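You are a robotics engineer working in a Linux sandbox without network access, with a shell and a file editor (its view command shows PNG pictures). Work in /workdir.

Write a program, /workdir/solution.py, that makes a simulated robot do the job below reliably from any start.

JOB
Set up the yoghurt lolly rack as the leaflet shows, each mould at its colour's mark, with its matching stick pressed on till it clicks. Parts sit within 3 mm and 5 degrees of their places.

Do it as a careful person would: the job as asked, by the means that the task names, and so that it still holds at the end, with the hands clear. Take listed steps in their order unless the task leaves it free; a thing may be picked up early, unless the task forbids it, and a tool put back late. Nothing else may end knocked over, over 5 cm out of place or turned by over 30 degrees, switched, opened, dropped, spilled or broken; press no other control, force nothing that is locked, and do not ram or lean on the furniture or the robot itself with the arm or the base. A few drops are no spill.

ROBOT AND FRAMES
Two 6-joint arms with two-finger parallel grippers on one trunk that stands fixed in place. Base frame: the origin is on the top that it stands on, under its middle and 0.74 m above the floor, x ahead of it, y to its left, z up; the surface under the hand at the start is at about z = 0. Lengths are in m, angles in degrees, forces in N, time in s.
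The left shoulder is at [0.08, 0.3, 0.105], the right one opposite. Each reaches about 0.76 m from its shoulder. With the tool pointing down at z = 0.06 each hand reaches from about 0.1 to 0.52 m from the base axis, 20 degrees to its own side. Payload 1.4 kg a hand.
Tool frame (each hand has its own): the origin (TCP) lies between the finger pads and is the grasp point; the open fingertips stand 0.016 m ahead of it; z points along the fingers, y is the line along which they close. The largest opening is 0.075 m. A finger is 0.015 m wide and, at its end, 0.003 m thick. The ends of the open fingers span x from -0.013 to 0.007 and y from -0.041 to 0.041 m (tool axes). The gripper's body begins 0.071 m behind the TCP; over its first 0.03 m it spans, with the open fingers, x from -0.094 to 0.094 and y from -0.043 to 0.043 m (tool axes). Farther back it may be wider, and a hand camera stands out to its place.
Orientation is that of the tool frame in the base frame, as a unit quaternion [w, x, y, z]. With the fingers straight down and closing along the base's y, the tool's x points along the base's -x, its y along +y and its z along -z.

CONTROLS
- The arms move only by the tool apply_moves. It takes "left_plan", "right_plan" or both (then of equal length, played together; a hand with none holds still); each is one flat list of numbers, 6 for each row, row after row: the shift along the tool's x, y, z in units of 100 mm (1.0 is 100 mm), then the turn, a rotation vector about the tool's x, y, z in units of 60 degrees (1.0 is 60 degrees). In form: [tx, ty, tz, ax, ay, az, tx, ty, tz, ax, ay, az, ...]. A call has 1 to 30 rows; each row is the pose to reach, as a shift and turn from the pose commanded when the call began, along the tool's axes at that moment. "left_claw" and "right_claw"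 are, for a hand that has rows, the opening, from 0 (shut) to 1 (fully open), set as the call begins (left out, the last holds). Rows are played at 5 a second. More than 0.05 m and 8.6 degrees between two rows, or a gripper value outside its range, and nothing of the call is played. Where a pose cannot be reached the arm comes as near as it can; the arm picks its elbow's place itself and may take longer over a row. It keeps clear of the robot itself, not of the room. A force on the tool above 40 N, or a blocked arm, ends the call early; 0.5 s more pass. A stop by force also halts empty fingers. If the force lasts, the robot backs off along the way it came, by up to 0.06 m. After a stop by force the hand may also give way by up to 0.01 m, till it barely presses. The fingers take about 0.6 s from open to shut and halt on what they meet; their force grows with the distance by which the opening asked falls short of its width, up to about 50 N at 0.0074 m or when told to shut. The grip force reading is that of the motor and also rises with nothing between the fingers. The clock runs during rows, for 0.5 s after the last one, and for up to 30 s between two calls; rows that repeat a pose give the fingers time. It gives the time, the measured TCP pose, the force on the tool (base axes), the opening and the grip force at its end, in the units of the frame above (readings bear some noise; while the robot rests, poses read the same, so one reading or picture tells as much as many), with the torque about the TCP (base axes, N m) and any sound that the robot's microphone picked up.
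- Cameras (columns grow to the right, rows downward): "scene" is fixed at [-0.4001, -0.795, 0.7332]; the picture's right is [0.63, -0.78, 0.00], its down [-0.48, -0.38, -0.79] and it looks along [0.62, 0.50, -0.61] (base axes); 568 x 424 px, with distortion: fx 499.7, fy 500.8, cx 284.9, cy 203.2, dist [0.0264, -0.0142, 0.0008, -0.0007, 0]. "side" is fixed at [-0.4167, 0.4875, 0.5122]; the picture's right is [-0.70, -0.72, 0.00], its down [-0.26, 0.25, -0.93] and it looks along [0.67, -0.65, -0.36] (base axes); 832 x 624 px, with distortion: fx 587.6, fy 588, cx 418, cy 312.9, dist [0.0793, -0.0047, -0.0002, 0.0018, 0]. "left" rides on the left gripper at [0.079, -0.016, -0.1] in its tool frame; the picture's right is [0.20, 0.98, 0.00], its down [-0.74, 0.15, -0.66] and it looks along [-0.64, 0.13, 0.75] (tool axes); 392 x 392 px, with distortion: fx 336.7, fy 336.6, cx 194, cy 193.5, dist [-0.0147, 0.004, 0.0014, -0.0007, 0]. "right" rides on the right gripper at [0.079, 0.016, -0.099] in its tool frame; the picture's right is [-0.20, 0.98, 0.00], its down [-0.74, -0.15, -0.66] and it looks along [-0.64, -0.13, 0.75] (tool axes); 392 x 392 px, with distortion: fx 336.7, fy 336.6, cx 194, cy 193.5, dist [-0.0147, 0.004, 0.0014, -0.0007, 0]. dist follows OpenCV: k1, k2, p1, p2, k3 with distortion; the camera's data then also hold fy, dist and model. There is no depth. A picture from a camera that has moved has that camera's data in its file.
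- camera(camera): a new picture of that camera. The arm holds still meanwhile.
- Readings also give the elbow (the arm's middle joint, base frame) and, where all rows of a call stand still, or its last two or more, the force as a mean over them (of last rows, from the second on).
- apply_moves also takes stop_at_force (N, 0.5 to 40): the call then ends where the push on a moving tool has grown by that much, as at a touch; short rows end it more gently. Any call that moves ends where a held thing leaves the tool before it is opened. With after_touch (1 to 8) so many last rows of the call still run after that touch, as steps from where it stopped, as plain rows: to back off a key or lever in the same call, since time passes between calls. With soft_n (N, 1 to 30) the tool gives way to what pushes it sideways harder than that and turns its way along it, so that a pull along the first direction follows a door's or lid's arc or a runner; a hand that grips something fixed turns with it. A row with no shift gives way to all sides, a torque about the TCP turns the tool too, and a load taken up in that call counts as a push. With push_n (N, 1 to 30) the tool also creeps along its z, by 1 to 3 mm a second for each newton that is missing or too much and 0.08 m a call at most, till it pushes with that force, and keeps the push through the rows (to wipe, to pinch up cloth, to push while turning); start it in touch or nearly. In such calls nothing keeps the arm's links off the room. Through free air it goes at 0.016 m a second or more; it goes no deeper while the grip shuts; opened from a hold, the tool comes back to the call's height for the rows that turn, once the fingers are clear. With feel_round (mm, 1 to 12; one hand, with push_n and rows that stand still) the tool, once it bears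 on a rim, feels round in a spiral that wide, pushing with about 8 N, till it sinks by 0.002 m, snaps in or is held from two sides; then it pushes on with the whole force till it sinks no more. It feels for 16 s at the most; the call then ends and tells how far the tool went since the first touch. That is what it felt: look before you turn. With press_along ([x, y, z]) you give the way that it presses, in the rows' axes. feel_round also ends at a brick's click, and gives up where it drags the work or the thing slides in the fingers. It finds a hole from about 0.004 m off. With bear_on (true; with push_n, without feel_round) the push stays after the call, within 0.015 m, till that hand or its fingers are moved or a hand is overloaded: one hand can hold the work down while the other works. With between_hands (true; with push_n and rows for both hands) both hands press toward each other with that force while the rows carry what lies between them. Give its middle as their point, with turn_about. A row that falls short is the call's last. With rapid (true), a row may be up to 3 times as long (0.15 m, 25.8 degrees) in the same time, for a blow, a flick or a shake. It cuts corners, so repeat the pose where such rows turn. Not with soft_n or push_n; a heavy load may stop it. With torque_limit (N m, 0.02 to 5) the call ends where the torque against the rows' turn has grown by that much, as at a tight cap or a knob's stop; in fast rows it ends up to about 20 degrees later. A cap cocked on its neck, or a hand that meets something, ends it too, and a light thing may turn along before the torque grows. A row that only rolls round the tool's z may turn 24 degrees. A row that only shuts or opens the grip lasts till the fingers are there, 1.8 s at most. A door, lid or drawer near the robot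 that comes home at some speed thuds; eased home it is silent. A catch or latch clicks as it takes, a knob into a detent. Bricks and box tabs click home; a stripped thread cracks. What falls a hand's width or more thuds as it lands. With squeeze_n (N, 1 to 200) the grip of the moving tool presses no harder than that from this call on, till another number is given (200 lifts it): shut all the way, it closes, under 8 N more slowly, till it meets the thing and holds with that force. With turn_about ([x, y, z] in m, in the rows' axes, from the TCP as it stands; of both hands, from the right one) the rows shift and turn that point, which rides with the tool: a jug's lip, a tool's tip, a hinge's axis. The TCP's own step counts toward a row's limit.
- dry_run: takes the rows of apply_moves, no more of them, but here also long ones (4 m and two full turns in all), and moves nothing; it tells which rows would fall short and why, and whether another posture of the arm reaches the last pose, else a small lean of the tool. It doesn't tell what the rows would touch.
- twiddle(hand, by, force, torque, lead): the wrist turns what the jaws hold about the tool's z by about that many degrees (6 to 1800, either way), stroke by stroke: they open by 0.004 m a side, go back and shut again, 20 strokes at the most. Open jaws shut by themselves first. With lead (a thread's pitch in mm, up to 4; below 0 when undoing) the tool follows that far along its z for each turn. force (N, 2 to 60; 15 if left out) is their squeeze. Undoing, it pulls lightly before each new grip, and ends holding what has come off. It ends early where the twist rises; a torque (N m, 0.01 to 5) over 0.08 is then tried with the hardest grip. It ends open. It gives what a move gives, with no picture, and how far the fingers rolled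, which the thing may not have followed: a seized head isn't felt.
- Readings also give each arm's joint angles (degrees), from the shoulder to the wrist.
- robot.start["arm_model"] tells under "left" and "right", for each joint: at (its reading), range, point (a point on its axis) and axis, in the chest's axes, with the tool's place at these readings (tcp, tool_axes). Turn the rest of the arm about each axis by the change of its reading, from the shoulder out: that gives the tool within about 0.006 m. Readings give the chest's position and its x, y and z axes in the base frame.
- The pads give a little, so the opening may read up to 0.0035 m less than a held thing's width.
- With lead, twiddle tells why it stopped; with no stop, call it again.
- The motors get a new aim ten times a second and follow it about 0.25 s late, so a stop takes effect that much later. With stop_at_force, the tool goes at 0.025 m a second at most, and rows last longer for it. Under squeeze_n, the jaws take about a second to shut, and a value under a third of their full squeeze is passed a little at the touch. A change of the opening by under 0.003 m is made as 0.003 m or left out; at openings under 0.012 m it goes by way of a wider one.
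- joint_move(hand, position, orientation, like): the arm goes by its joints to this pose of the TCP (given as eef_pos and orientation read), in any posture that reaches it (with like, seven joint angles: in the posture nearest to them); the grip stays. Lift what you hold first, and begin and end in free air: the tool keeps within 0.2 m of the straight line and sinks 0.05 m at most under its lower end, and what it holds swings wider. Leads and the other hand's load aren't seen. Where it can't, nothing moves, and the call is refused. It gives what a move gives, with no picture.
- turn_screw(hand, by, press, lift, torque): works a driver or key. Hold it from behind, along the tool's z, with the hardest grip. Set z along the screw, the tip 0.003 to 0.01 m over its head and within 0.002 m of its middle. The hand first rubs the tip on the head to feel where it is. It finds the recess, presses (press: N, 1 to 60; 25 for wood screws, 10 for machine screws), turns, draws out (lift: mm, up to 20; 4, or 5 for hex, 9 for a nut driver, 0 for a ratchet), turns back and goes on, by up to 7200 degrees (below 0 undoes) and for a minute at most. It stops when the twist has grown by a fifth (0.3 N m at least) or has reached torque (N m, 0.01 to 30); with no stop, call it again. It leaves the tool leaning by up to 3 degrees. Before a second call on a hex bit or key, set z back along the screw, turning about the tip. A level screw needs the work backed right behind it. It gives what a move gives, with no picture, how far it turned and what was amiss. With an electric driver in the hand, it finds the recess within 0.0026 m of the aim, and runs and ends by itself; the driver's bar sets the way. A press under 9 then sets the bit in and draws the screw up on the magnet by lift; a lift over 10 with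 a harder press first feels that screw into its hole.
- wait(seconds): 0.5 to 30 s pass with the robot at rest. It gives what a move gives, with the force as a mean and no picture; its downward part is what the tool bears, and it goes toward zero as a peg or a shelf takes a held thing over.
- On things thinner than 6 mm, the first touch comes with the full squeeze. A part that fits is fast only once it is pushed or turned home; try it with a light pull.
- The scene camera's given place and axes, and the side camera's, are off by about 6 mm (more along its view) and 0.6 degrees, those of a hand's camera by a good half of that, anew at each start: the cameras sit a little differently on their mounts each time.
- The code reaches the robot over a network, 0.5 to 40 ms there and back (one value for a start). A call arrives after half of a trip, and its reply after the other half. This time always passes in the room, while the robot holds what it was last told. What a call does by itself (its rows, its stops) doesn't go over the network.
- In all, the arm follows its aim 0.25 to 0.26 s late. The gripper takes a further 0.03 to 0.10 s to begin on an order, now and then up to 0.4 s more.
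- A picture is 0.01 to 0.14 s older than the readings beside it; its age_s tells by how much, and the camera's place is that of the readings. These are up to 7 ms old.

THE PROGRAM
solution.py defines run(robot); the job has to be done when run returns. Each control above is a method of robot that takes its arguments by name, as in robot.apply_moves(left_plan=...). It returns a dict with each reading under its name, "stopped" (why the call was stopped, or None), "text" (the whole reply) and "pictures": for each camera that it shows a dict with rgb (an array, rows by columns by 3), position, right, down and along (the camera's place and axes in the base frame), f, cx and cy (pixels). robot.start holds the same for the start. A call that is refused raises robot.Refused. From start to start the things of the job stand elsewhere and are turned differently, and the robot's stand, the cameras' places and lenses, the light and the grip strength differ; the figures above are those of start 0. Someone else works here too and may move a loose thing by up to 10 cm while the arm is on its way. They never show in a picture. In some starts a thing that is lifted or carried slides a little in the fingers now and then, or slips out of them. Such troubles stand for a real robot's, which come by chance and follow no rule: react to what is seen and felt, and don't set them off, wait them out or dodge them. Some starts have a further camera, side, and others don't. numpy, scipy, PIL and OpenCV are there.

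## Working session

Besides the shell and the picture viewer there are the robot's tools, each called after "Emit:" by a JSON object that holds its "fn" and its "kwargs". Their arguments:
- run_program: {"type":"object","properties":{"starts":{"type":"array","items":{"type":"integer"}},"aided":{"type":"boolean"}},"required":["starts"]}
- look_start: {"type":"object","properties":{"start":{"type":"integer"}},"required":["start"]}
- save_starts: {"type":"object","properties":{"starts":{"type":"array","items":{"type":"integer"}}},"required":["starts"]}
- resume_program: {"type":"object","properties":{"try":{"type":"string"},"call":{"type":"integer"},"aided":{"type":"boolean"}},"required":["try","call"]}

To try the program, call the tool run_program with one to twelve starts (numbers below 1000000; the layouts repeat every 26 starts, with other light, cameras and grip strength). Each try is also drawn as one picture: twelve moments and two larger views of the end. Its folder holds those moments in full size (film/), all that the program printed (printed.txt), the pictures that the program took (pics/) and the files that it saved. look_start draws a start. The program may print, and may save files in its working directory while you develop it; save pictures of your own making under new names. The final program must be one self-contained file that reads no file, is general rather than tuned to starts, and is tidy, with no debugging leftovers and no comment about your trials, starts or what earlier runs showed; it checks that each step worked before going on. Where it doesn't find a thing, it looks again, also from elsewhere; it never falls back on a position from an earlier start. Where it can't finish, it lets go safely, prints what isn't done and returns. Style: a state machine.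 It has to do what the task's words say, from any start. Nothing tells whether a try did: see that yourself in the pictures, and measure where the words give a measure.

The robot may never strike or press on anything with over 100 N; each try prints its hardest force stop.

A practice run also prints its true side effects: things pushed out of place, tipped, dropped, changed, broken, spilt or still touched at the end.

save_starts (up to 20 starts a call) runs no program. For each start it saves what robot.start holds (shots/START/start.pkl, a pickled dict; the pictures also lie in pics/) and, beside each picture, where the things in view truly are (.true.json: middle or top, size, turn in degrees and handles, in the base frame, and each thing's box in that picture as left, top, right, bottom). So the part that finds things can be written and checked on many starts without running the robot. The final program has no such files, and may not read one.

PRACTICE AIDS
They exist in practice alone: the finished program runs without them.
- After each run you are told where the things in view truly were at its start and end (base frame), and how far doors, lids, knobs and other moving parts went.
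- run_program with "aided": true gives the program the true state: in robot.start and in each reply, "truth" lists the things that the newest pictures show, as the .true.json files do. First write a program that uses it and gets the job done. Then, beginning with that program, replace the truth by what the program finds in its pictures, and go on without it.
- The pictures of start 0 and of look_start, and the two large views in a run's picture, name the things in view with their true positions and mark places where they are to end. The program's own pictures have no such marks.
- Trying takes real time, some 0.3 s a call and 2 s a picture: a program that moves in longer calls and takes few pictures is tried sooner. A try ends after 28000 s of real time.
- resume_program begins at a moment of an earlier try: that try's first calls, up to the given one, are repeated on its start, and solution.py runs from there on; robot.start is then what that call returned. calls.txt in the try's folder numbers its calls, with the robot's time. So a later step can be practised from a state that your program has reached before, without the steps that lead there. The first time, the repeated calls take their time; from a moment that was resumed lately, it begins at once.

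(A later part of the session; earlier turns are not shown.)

```bash
cd /workdir && ls -la . dev src tmp runs | head -120 && cat src/10_geometry.py
```

```text
.:
total 48
drwxr-xr-x  9 agent agent 4096 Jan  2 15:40 .
drwxr-xr-x 22 root  root  4096 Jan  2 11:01 ..
drwxr-xr-x  2 agent agent 4096 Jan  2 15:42 dev
drwxr-xr-x  2 agent agent 4096 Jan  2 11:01 pics
drwxr-xr-x 10 agent agent 4096 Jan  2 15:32 runs
drwxr-xr-x 34 agent agent 4096 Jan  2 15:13 shots
-rw-r--r--  1 agent agent 7551 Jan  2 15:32 solution.py
drwxr-xr-x  2 agent agent 4096 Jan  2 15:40 src
drwxr-xr-x  3 agent agent 4096 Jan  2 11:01 start0
drwxr-xr-x  2 agent agent 4096 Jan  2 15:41 tmp

dev:
total 96
drwxr-xr-x 2 agent agent 4096 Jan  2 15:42 .
drwxr-xr-x 9 agent agent 4096 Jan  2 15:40 ..
-rw-r--r-- 1 agent agent  552 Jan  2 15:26 c1.py
-rw-r--r-- 1 agent agent 1193 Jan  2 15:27 c2.py
-rw-r--r-- 1 agent agent 1115 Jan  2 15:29 c3.py
-rw-r--r-- 1 agent agent 4004 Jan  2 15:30 c4.py
-rw-r--r-- 1 agent agent  457 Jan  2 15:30 c5.py
-rw-r--r-- 1 agent agent  662 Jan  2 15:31 c6.py
-rw-r--r-- 1 agent agent  730 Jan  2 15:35 c7.py
-rw-r--r-- 1 agent agent 1433 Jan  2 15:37 colstat.py
-rw-r--r-- 1 agent agent  678 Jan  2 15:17 e1.py
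-rw-r--r-- 1 agent agent 1095 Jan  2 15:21 e2.py
-rw-r--r-- 1 agent agent 1519 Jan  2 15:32 e3.py
-rw-r--r-- 1 agent agent 6467 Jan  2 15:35 edge0.py
-rw-r--r-- 1 agent agent 3986 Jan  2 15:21 explib.py
-rw-r--r-- 1 agent agent 2808 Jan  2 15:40 f1.py
-rw-r--r-- 1 agent agent 5075 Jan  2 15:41 g1.py
-rw-r--r-- 1 agent agent 1695 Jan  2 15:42 g2.py
-rw-r--r-- 1 agent agent 2084 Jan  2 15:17 kin.py
-rw-r--r-- 1 agent agent  761 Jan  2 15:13 mont.py
-rw-r--r-- 1 agent agent 1021 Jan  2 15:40 sil.py
-rw-r--r-- 1 agent agent 1396 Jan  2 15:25 vz.py

runs:
total 40
drwxr-xr-x 10 agent agent 4096 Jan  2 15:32 .
drwxr-xr-x  9 agent agent 4096 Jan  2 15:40 ..
drwxr-xr-x  3 agent agent 4096 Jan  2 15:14 003_start9
drwxr-xr-x  4 agent agent 4096 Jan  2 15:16 004_start0
drwxr-xr-x  4 agent agent 4096 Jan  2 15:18 005_start0
drwxr-xr-x  4 agent agent 4096 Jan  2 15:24 006_start15
drwxr-xr-x  4 agent agent 4096 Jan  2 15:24 006_start21
drwxr-xr-x  4 agent agent 4096 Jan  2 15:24 006_start4
drwxr-xr-x  4 agent agent 4096 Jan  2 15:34 007_start21
drwxr-xr-x  4 agent agent 4096 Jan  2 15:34 007_start4

src:
total 12
drwxr-xr-x 2 agent agent 4096 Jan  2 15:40 .
drwxr-xr-x 9 agent agent 4096 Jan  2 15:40 ..
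-rw-r--r-- 1 agent agent 3129 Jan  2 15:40 10_geometry.py

tmp:
total 350300
drwxr-xr-x 2 agent agent      4096 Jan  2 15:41 .
drwxr-xr-x 9 agent agent      4096 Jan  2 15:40 ..
-rw-r--r-- 1 agent agent  99751078 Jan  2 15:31 cal.pkl
-rw-r--r-- 1 agent agent  35098792 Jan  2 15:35 cal7.pkl
-rw-r--r-- 1 agent agent     28219 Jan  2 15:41 finger.pkl
-rw-r--r-- 1 agent agent   1844096 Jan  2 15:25 mean_006_start15_left.npy
-rw-r--r-- 1 agent agent   1844096 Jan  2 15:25 mean_006_start15_right.npy
-rw-r--r-- 1 agent agent   1844096 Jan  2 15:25 mean_006_start21_left.npy
-rw-r--r-- 1 agent agent   1844096 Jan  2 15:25 mean_006_start21_right.npy
-rw-r--r-- 1 agent agent   1844096 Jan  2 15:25 mean_006_start4_left.npy
-rw-r--r-- 1 agent agent   1844096 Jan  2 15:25 mean_006_start4_right.npy
-rw-r--r-- 1 agent agent       347 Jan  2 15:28 pg.pkl
-rw-r--r-- 1 agent agent 106386991 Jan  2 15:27 pnp.pkl
-rw-r--r-- 1 agent agent 106328917 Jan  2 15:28 pnp2.pkl
"""Assembles the yoghurt lolly rack: plate on its posts, five moulds, five sticks.

The arms' readings are off by degrees, so every picture of a known part also
calibrates the arm that took it. Parts are found by fitting their outlines,
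grasps and paths are planned against the parts found, and a state machine
checks each step before it takes the next.
"""
import itertools

import cv2
import numpy as np

# --------------------------------------------------------------------------
# Rigid motions. Poses are 4 x 4 matrices; a twist is (rotation, shift).
# --------------------------------------------------------------------------

DEG = np.pi / 180
MM = 1e-3
X, Y, Z = 0, 1, 2


def shift(x=0.0, y=0.0, z=0.0):
    x, y, z = np.broadcast_arrays(x, y, z)
    pose = np.tile(np.eye(4), x.shape + (1, 1))
    pose[..., 0, 3], pose[..., 1, 3], pose[..., 2, 3] = x, y, z
    return pose


def turn(axis, angle):
    angle = np.asarray(angle, float)
    i, j = (axis + 1) % 3, (axis + 2) % 3
    pose = np.tile(np.eye(4), angle.shape + (1, 1))
    pose[..., i, i] = pose[..., j, j] = np.cos(angle)
    pose[..., j, i] = np.sin(angle)
    pose[..., i, j] = -pose[..., j, i]
    return pose


def flat(x, y, yaw, z=0.0):
    return shift(x, y, z) @ turn(Z, yaw)


def inverse(pose):
    result = np.array(pose)
    result[..., :3, :3] = np.swapaxes(pose[..., :3, :3], -1, -2)
    result[..., :3, 3:] = -result[..., :3, :3] @ pose[..., :3, 3:]
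    return result


def apply(pose, points):
    return np.asarray(points) @ np.swapaxes(pose[..., :3, :3], -1, -2) + (
        pose[..., None, :3, 3] if pose.ndim > 2 else pose[:3, 3])


def from_twist(twist):
    pose = shift(*twist[3:])
    pose[:3, :3] = cv2.Rodrigues(np.array(twist[:3], float))[0]
    return pose


def to_twist(pose):
    r = pose[:3, :3]
    axis = np.array([r[2, 1] - r[1, 2], r[0, 2] - r[2, 0], r[1, 0] - r[0, 1]]) / 2
    sine, cosine = np.linalg.norm(axis), (np.trace(r) - 1) / 2
    if cosine < -0.9:
        return np.r_[cv2.Rodrigues(np.array(r))[0].ravel(), pose[:3, 3]]
    return np.r_[axis * np.arctan2(sine, cosine) / max(sine, 1e-12), pose[:3, 3]]


def adjoint(pose):
    """Takes twists from the axes of `pose` to those of its parent."""
    r, (x, y, z) = pose[:3, :3], pose[:3, 3]
    result = np.zeros((6, 6))
    result[:3, :3] = result[3:, 3:] = r
    result[3:, :3] = np.array([[0, -z, y], [z, 0, -x], [-y, x, 0]]) @ r
    return result


def difference(a, b):
    """The distance and the angle between two poses."""
    twist = to_twist(inverse(a) @ b)
    return np.linalg.norm(twist[3:]), np.linalg.norm(twist[:3])


def between(a, b, share):
    return a @ from_twist(to_twist(inverse(a) @ b) * share)


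def heading(pose):
    return np.arctan2(pose[1, 0], pose[0, 0])


def spread(degrees, millimetres):
    """The six standard deviations of a twist."""
    return np.r_[np.broadcast_to(degrees, 3) * DEG, np.broadcast_to(millimetres, 3) * MM]


def ramp(value, low, high):
    return np.clip((value - low) / (high - low), 0, 1)


def unit(vectors):
    return vectors / np.maximum(np.linalg.norm(vectors, axis=-1, keepdims=True), 1e-12)
```

```bash
cd /workdir && cat dev/kin.py dev/explib.py dev/vz.py dev/mont.py
```

```text
import numpy as np
from scipy.spatial.transform import Rotation as Rot
BASE={'left':np.array([0.06,0.3,0.0]),'right':np.array([0.06,-0.3,0.0])}
L0,H0,L1,L2,A2,L3,L4=0.02,0.105,0.264,np.hypot(.245,.06),np.arctan2(.06,.245),0.074,0.1663
X4=0.044
QLO=np.radians([-148,-88,2,-88,-88,-118]);QHI=np.radians([173,118,175,88,88,118])
def Rx(a):c,s=np.cos(a),np.sin(a);return np.array([[1,0,0],[0,c,-s],[0,s,c]])
def Ry(a):c,s=np.cos(a),np.sin(a);return np.array([[c,0,s],[0,1,0],[-s,0,c]])
def Rz(a):c,s=np.cos(a),np.sin(a);return np.array([[c,-s,0],[s,c,0],[0,0,1]])
def T(R=np.eye(3),p=(0,0,0)):
    M=np.eye(4);M[:3,:3]=R;M[:3,3]=p;return M
def q_from_reading(side,a):
    a=np.radians(a);s=1 if side=='right' else -1
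    return np.array([s*a[0],a[1],a[3],a[4],s*(a[5]-np.pi/2),s*a[6]])
def reading_from_q(side,q):
    s=1 if side=='right' else -1
    return [float(x) for x in np.degrees([s*q[0],q[1],0,q[2],q[3],s*q[4]+np.pi/2,s*q[5]])]
def frames(side,q):
    R=Rz(q[0]);p=BASE[side]+R@[L0,0,H0];P=[p]
    p=p+R@Ry(q[1])@[0,0,L1];P.append(p)
    p=p+R@Ry(q[1]+q[2]-A2)@[0,0,L2];P.append(p)
    R=R@Ry(q[1]+q[2]+q[3]);p=p+R@[0,0,L3];P.append(p)
    R=R@Rx(q[4])@Rz(q[5]);p=p+R@[X4,0,L4];P.append(p)
    return P,R
def fk(side,q):
    P,R=frames(side,q);return T(R,P[-1])
def ik(side,M):
    R,p=M[:3,:3],M[:3,3]
    w=p-R@[X4,0,L4]-BASE[side]
    q1=np.arctan2(w[1],w[0]);Rl=Rz(-q1)@R;z=Rl[:,2]
    q5=-np.arcsin(np.clip(z[1],-1,1));pit=np.arctan2(z[0],z[2])%(2*np.pi)
    X=(Ry(pit)@Rx(q5)).T@Rl;q6=np.arctan2(X[1,0],X[0,0])
    r=np.hypot(w[0],w[1])-L0-L3*np.sin(pit);h=w[2]-H0-L3*np.cos(pit)
    c=(r*r+h*h-L1*L1-L2*L2)/(2*L1*L2)
    if abs(c)>1:return None
    e=np.arccos(c);q2=np.arctan2(r,h)-np.arctan2(L2*np.sin(e),L1+L2*c);q3=e+A2
    return np.array([q1,q2,q3,pit-q2-q3,q5,q6])
def pose_of(r,side):
    w,x,y,z=r[side+'_orientation'];return T(Rot.from_quat([x,y,z,w]).as_matrix(),r[side+'_eef_pos'])
def quat(R):
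    x,y,z,w=Rot.from_matrix(R).as_quat();return [float(w),float(x),float(y),float(z)]
def ok(q,m=0.02):return q is not None and (q>QLO+m).all() and (q<QHI-m).all()
import pickle,os
class Ex:
    def __init__(s,robot):
        s.robot=robot;s.r=robot.start;s.log=[];s.cmd={}
    def note(s,r,tag):
        s.r=r;s.log.append((tag,r));return r
    def pose(s,side):return pose_of(s.r,side)
    def jm(s,side,M,tag='jm'):
        q=ik(side,M)
        try:
            r=s.robot.joint_move(hand=side,position=[float(x) for x in M[:3,3]],orientation=quat(M[:3,:3]),like=reading_from_q(side,q))
        except Exception as e:
            print('refused',e);return None
        s.cmd[side]=M;s.note(r,(tag,side,M));s.show(side,M,tag);return r
    def show(s,side,M,tag=''):
        N=s.pose(side);r=s.r
        print(tag,side,'t',r['time_s'],'err mm',((N-M)[:3,3]*1000).round(1),'deg',np.degrees(Rot.from_matrix(N[:3,:3]@M[:3,:3].T).as_rotvec()).round(2),'F',r[side+'_contact_force'],'gap',r[side+'_finger_gap'],r['stopped'],list(r['pictures']))
    def mv(s,side,M,claw=None,step=0.03,astep=6,hold=0,tag='mv',**kw):
        C=s.cmd[side];D=np.linalg.inv(C)@M;rv=Rot.from_matrix(D[:3,:3]).as_rotvec()
        n=int(max(1,np.ceil(np.linalg.norm(D[:3,3])/step),np.ceil(np.degrees(np.linalg.norm(rv))/astep)))
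        rows=[]
        for k in list(range(1,n+1))+[n]*hold: rows+=list(D[:3,3]*k/n*10)+list(np.degrees(rv)*k/n/60)
        a={side+'_plan':[float(x) for x in rows]}
        if claw is not None:a[side+'_claw']=claw
        r=s.robot.apply_moves(**a,**kw);s.cmd[side]=M;s.note(r,(tag,side,M));s.show(side,M,tag);return r
    def pic(s,cam):
        r=s.robot.camera(camera=cam);s.log.append((('pic',cam,None),r));return r
    def save(s,n='log.pkl'):pickle.dump(s.log,open(n,'wb'))
def down(yaw=0,pitch=0,roll=0):
    # yaw: heading of -x tool; pitch>0: fingers point outward
    return Rz(np.radians(yaw))@Ry(np.radians(180-pitch))@Rz(np.radians(roll))
def lookat(side,tgt,dist,R):
    c=np.array([0.079,0.016 if side=='right' else -0.016,-0.1]);a=np.array([-0.45,-0.09 if side=='right' else 0.09,0.89])
    return T(R,np.array(tgt)-R@(c+a*dist))
def truth(r,name):return [t for t in r['truth'] if t['name']==name] if isinstance(r['truth'],list) else r['truth']
def look(side,tgt,dist,roll=0,zmin=0.13,lat=0):
    tgt=np.array(tgt);b=tgt-BASE[side];yaw=np.degrees(np.arctan2(b[1],b[0]))
    for p in range(-40,80,2):
        R=Rz(np.radians(yaw))@Ry(np.radians(180-p))@Rx(np.radians(lat))@Rz(np.radians(roll))
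        M=lookat(side,tgt,dist,R)
        if ok(ik(side,M),0.05) and M[2,3]>zmin:return M
def tf(M,P):return np.asarray(P)@M[:3,:3].T+M[:3,3]
GP=np.array([[0,.04,.016],[0,-.04,.016],[-.094,.045,-.071],[-.094,-.045,-.071],[.095,0,-.1],[.079,0,-.08],[.0,.045,-.07],[.0,-.045,-.07],[-.1,0,-.16],[-.044,0.04,-.24],[-.044,-0.04,-.24],[-.09,0,-.24]])
def clear(side,q,leaf,zmin=0.115):
    M=fk(side,q);P=tf(M,GP)
    if P[:,2].min()<zmin:return False
    L=tf(np.linalg.inv(T(Rz(np.radians(leaf['yaw'])),leaf['centre'][:2]+[0])),P)
    if (L[:,1]+0.0965-np.minimum(L[:,2],0.265)*0.42>-0.035).any():return False
    if (np.hypot(P[:,0],P[:,1])<0.14).any():return False
    if (np.linalg.norm((P-BASE[side])[:,:2],axis=1)<0.11).any():return False
    if (P[:,1]*(1 if side=='right' else -1)>0.25).any():return False
    return True
def jpath(e,side,q1,leaf,zmin=0.115):
    q0=ik(side,e.cmd[side]);n=4
    while True:
        Ms=[fk(side,q0+(q1-q0)*k/n) for k in range(n+1)]
        if all(np.linalg.norm((a-b)[:3,3])<.045 and np.degrees(Rot.from_matrix(a[:3,:3].T@b[:3,:3]).magnitude())<8 for a,b in zip(Ms,Ms[1:])):break
        n+=1
    if n>29 or (leaf and not all(clear(side,q0+(q1-q0)*k/n,leaf,zmin) for k in range(2,n+1))):return None
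    rows=[];Ci=np.linalg.inv(Ms[0])
    for M in Ms[1:]+[Ms[-1]]:
        D=Ci@M;rows+=list(D[:3,3]*10)+list(np.degrees(Rot.from_matrix(D[:3,:3]).as_rotvec())/60)
    r=e.robot.apply_moves(**{side+'_plan':[float(x) for x in rows]});e.cmd[side]=Ms[-1];e.note(r,('jp',side,Ms[-1]))
    if r['stopped']:print(r['stopped'])
    return r
def alltruth(r,name):return [t for t in r['truth'] if t['name']==name]
import sys,pickle,json,cv2,numpy as np
sys.path.insert(0,'/workdir/dev')
from kin import *
from mont import mont
np.set_printoptions(precision=4,suppress=True,linewidth=160)
def camT(c):
    R=np.array([c['right'],c['down'],c['along']]).T;u,_,v=np.linalg.svd(R);return T(u@v,c['position'])
def proj(c,P,C=None):
    C=camT(c) if C is None else C
    X=(np.atleast_2d(P)-C[:3,3])@C[:3,:3];z=np.maximum(X[:,2],1e-3);x=X[:,0]/z;y=X[:,1]/z
    k1,k2,p1,p2,k3=c['dist'];r=np.minimum(x*x+y*y,1.5);g=1+k1*r+k2*r*r
    return np.c_[c['f']*(x*g+2*p1*x*y+p2*(r+2*x*x))+c['cx'],c['fy']*(y*g+p1*(r+2*y*y)+2*p2*x*y)+c['cy']]
def up(im,k):return cv2.resize(np.ascontiguousarray(im[...,::-1]),None,fx=k,fy=k,interpolation=cv2.INTER_CUBIC)
def poly(im,uv,k,col=(0,255,0),closed=True):
    cv2.polylines(im,[np.round(((np.clip(uv,-3000,3000)+.5)*k-.5)*16).astype(np.int32)],closed,col,1,cv2.LINE_AA,4)
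def rect(a,b,z,n=8):
    c=np.array([[a,b],[-a,b],[-a,-b],[a,-b],[a,b]])/2
    p=np.vstack([np.linspace(c[i],c[i+1],n,endpoint=False) for i in range(4)]);return np.c_[p,np.full(len(p),z)]
def tf(M,P):return np.asarray(P)@M[:3,:3].T+M[:3,3]
def load(run):return pickle.load(open(f'/workdir/runs/{run}/log.pkl','rb'))
def views(run,cam):
    out=[];last=None
    for tag,r in load(run):
        if tag[0]!='pic':last=r;ltag=tag
        elif tag[1]==cam:out.append((r['pictures'][cam],last,ltag,r))
    return out
import sys,cv2,numpy as np
def mont(ims,cols,labels=None):
    h=max(i.shape[0] for i in ims);w=max(i.shape[1] for i in ims)
    rows=(len(ims)+cols-1)//cols
    M=np.zeros((rows*h,cols*w,3),np.uint8)
    for k,i in enumerate(ims):
        r,c=divmod(k,cols)
        M[r*h:r*h+i.shape[0],c*w:c*w+i.shape[1]]=i
        if labels: cv2.putText(M,str(labels[k]),(c*w+4,r*h+16),0,0.55,(0,255,255),2)
    return M
if __name__=='__main__':
    out=sys.argv[1];cols=int(sys.argv[2]);sc=float(sys.argv[3]);fs=sys.argv[4:]
    ims=[cv2.resize(cv2.imread(f),None,fx=sc,fy=sc,interpolation=cv2.INTER_CUBIC if sc>1 else cv2.INTER_AREA) for f in fs]
    cv2.imwrite(out,mont(ims,cols,['/'.join(f.split('/')[-3:]).replace('/pics/',':').replace('.png','')[-22:] for f in fs]))
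```

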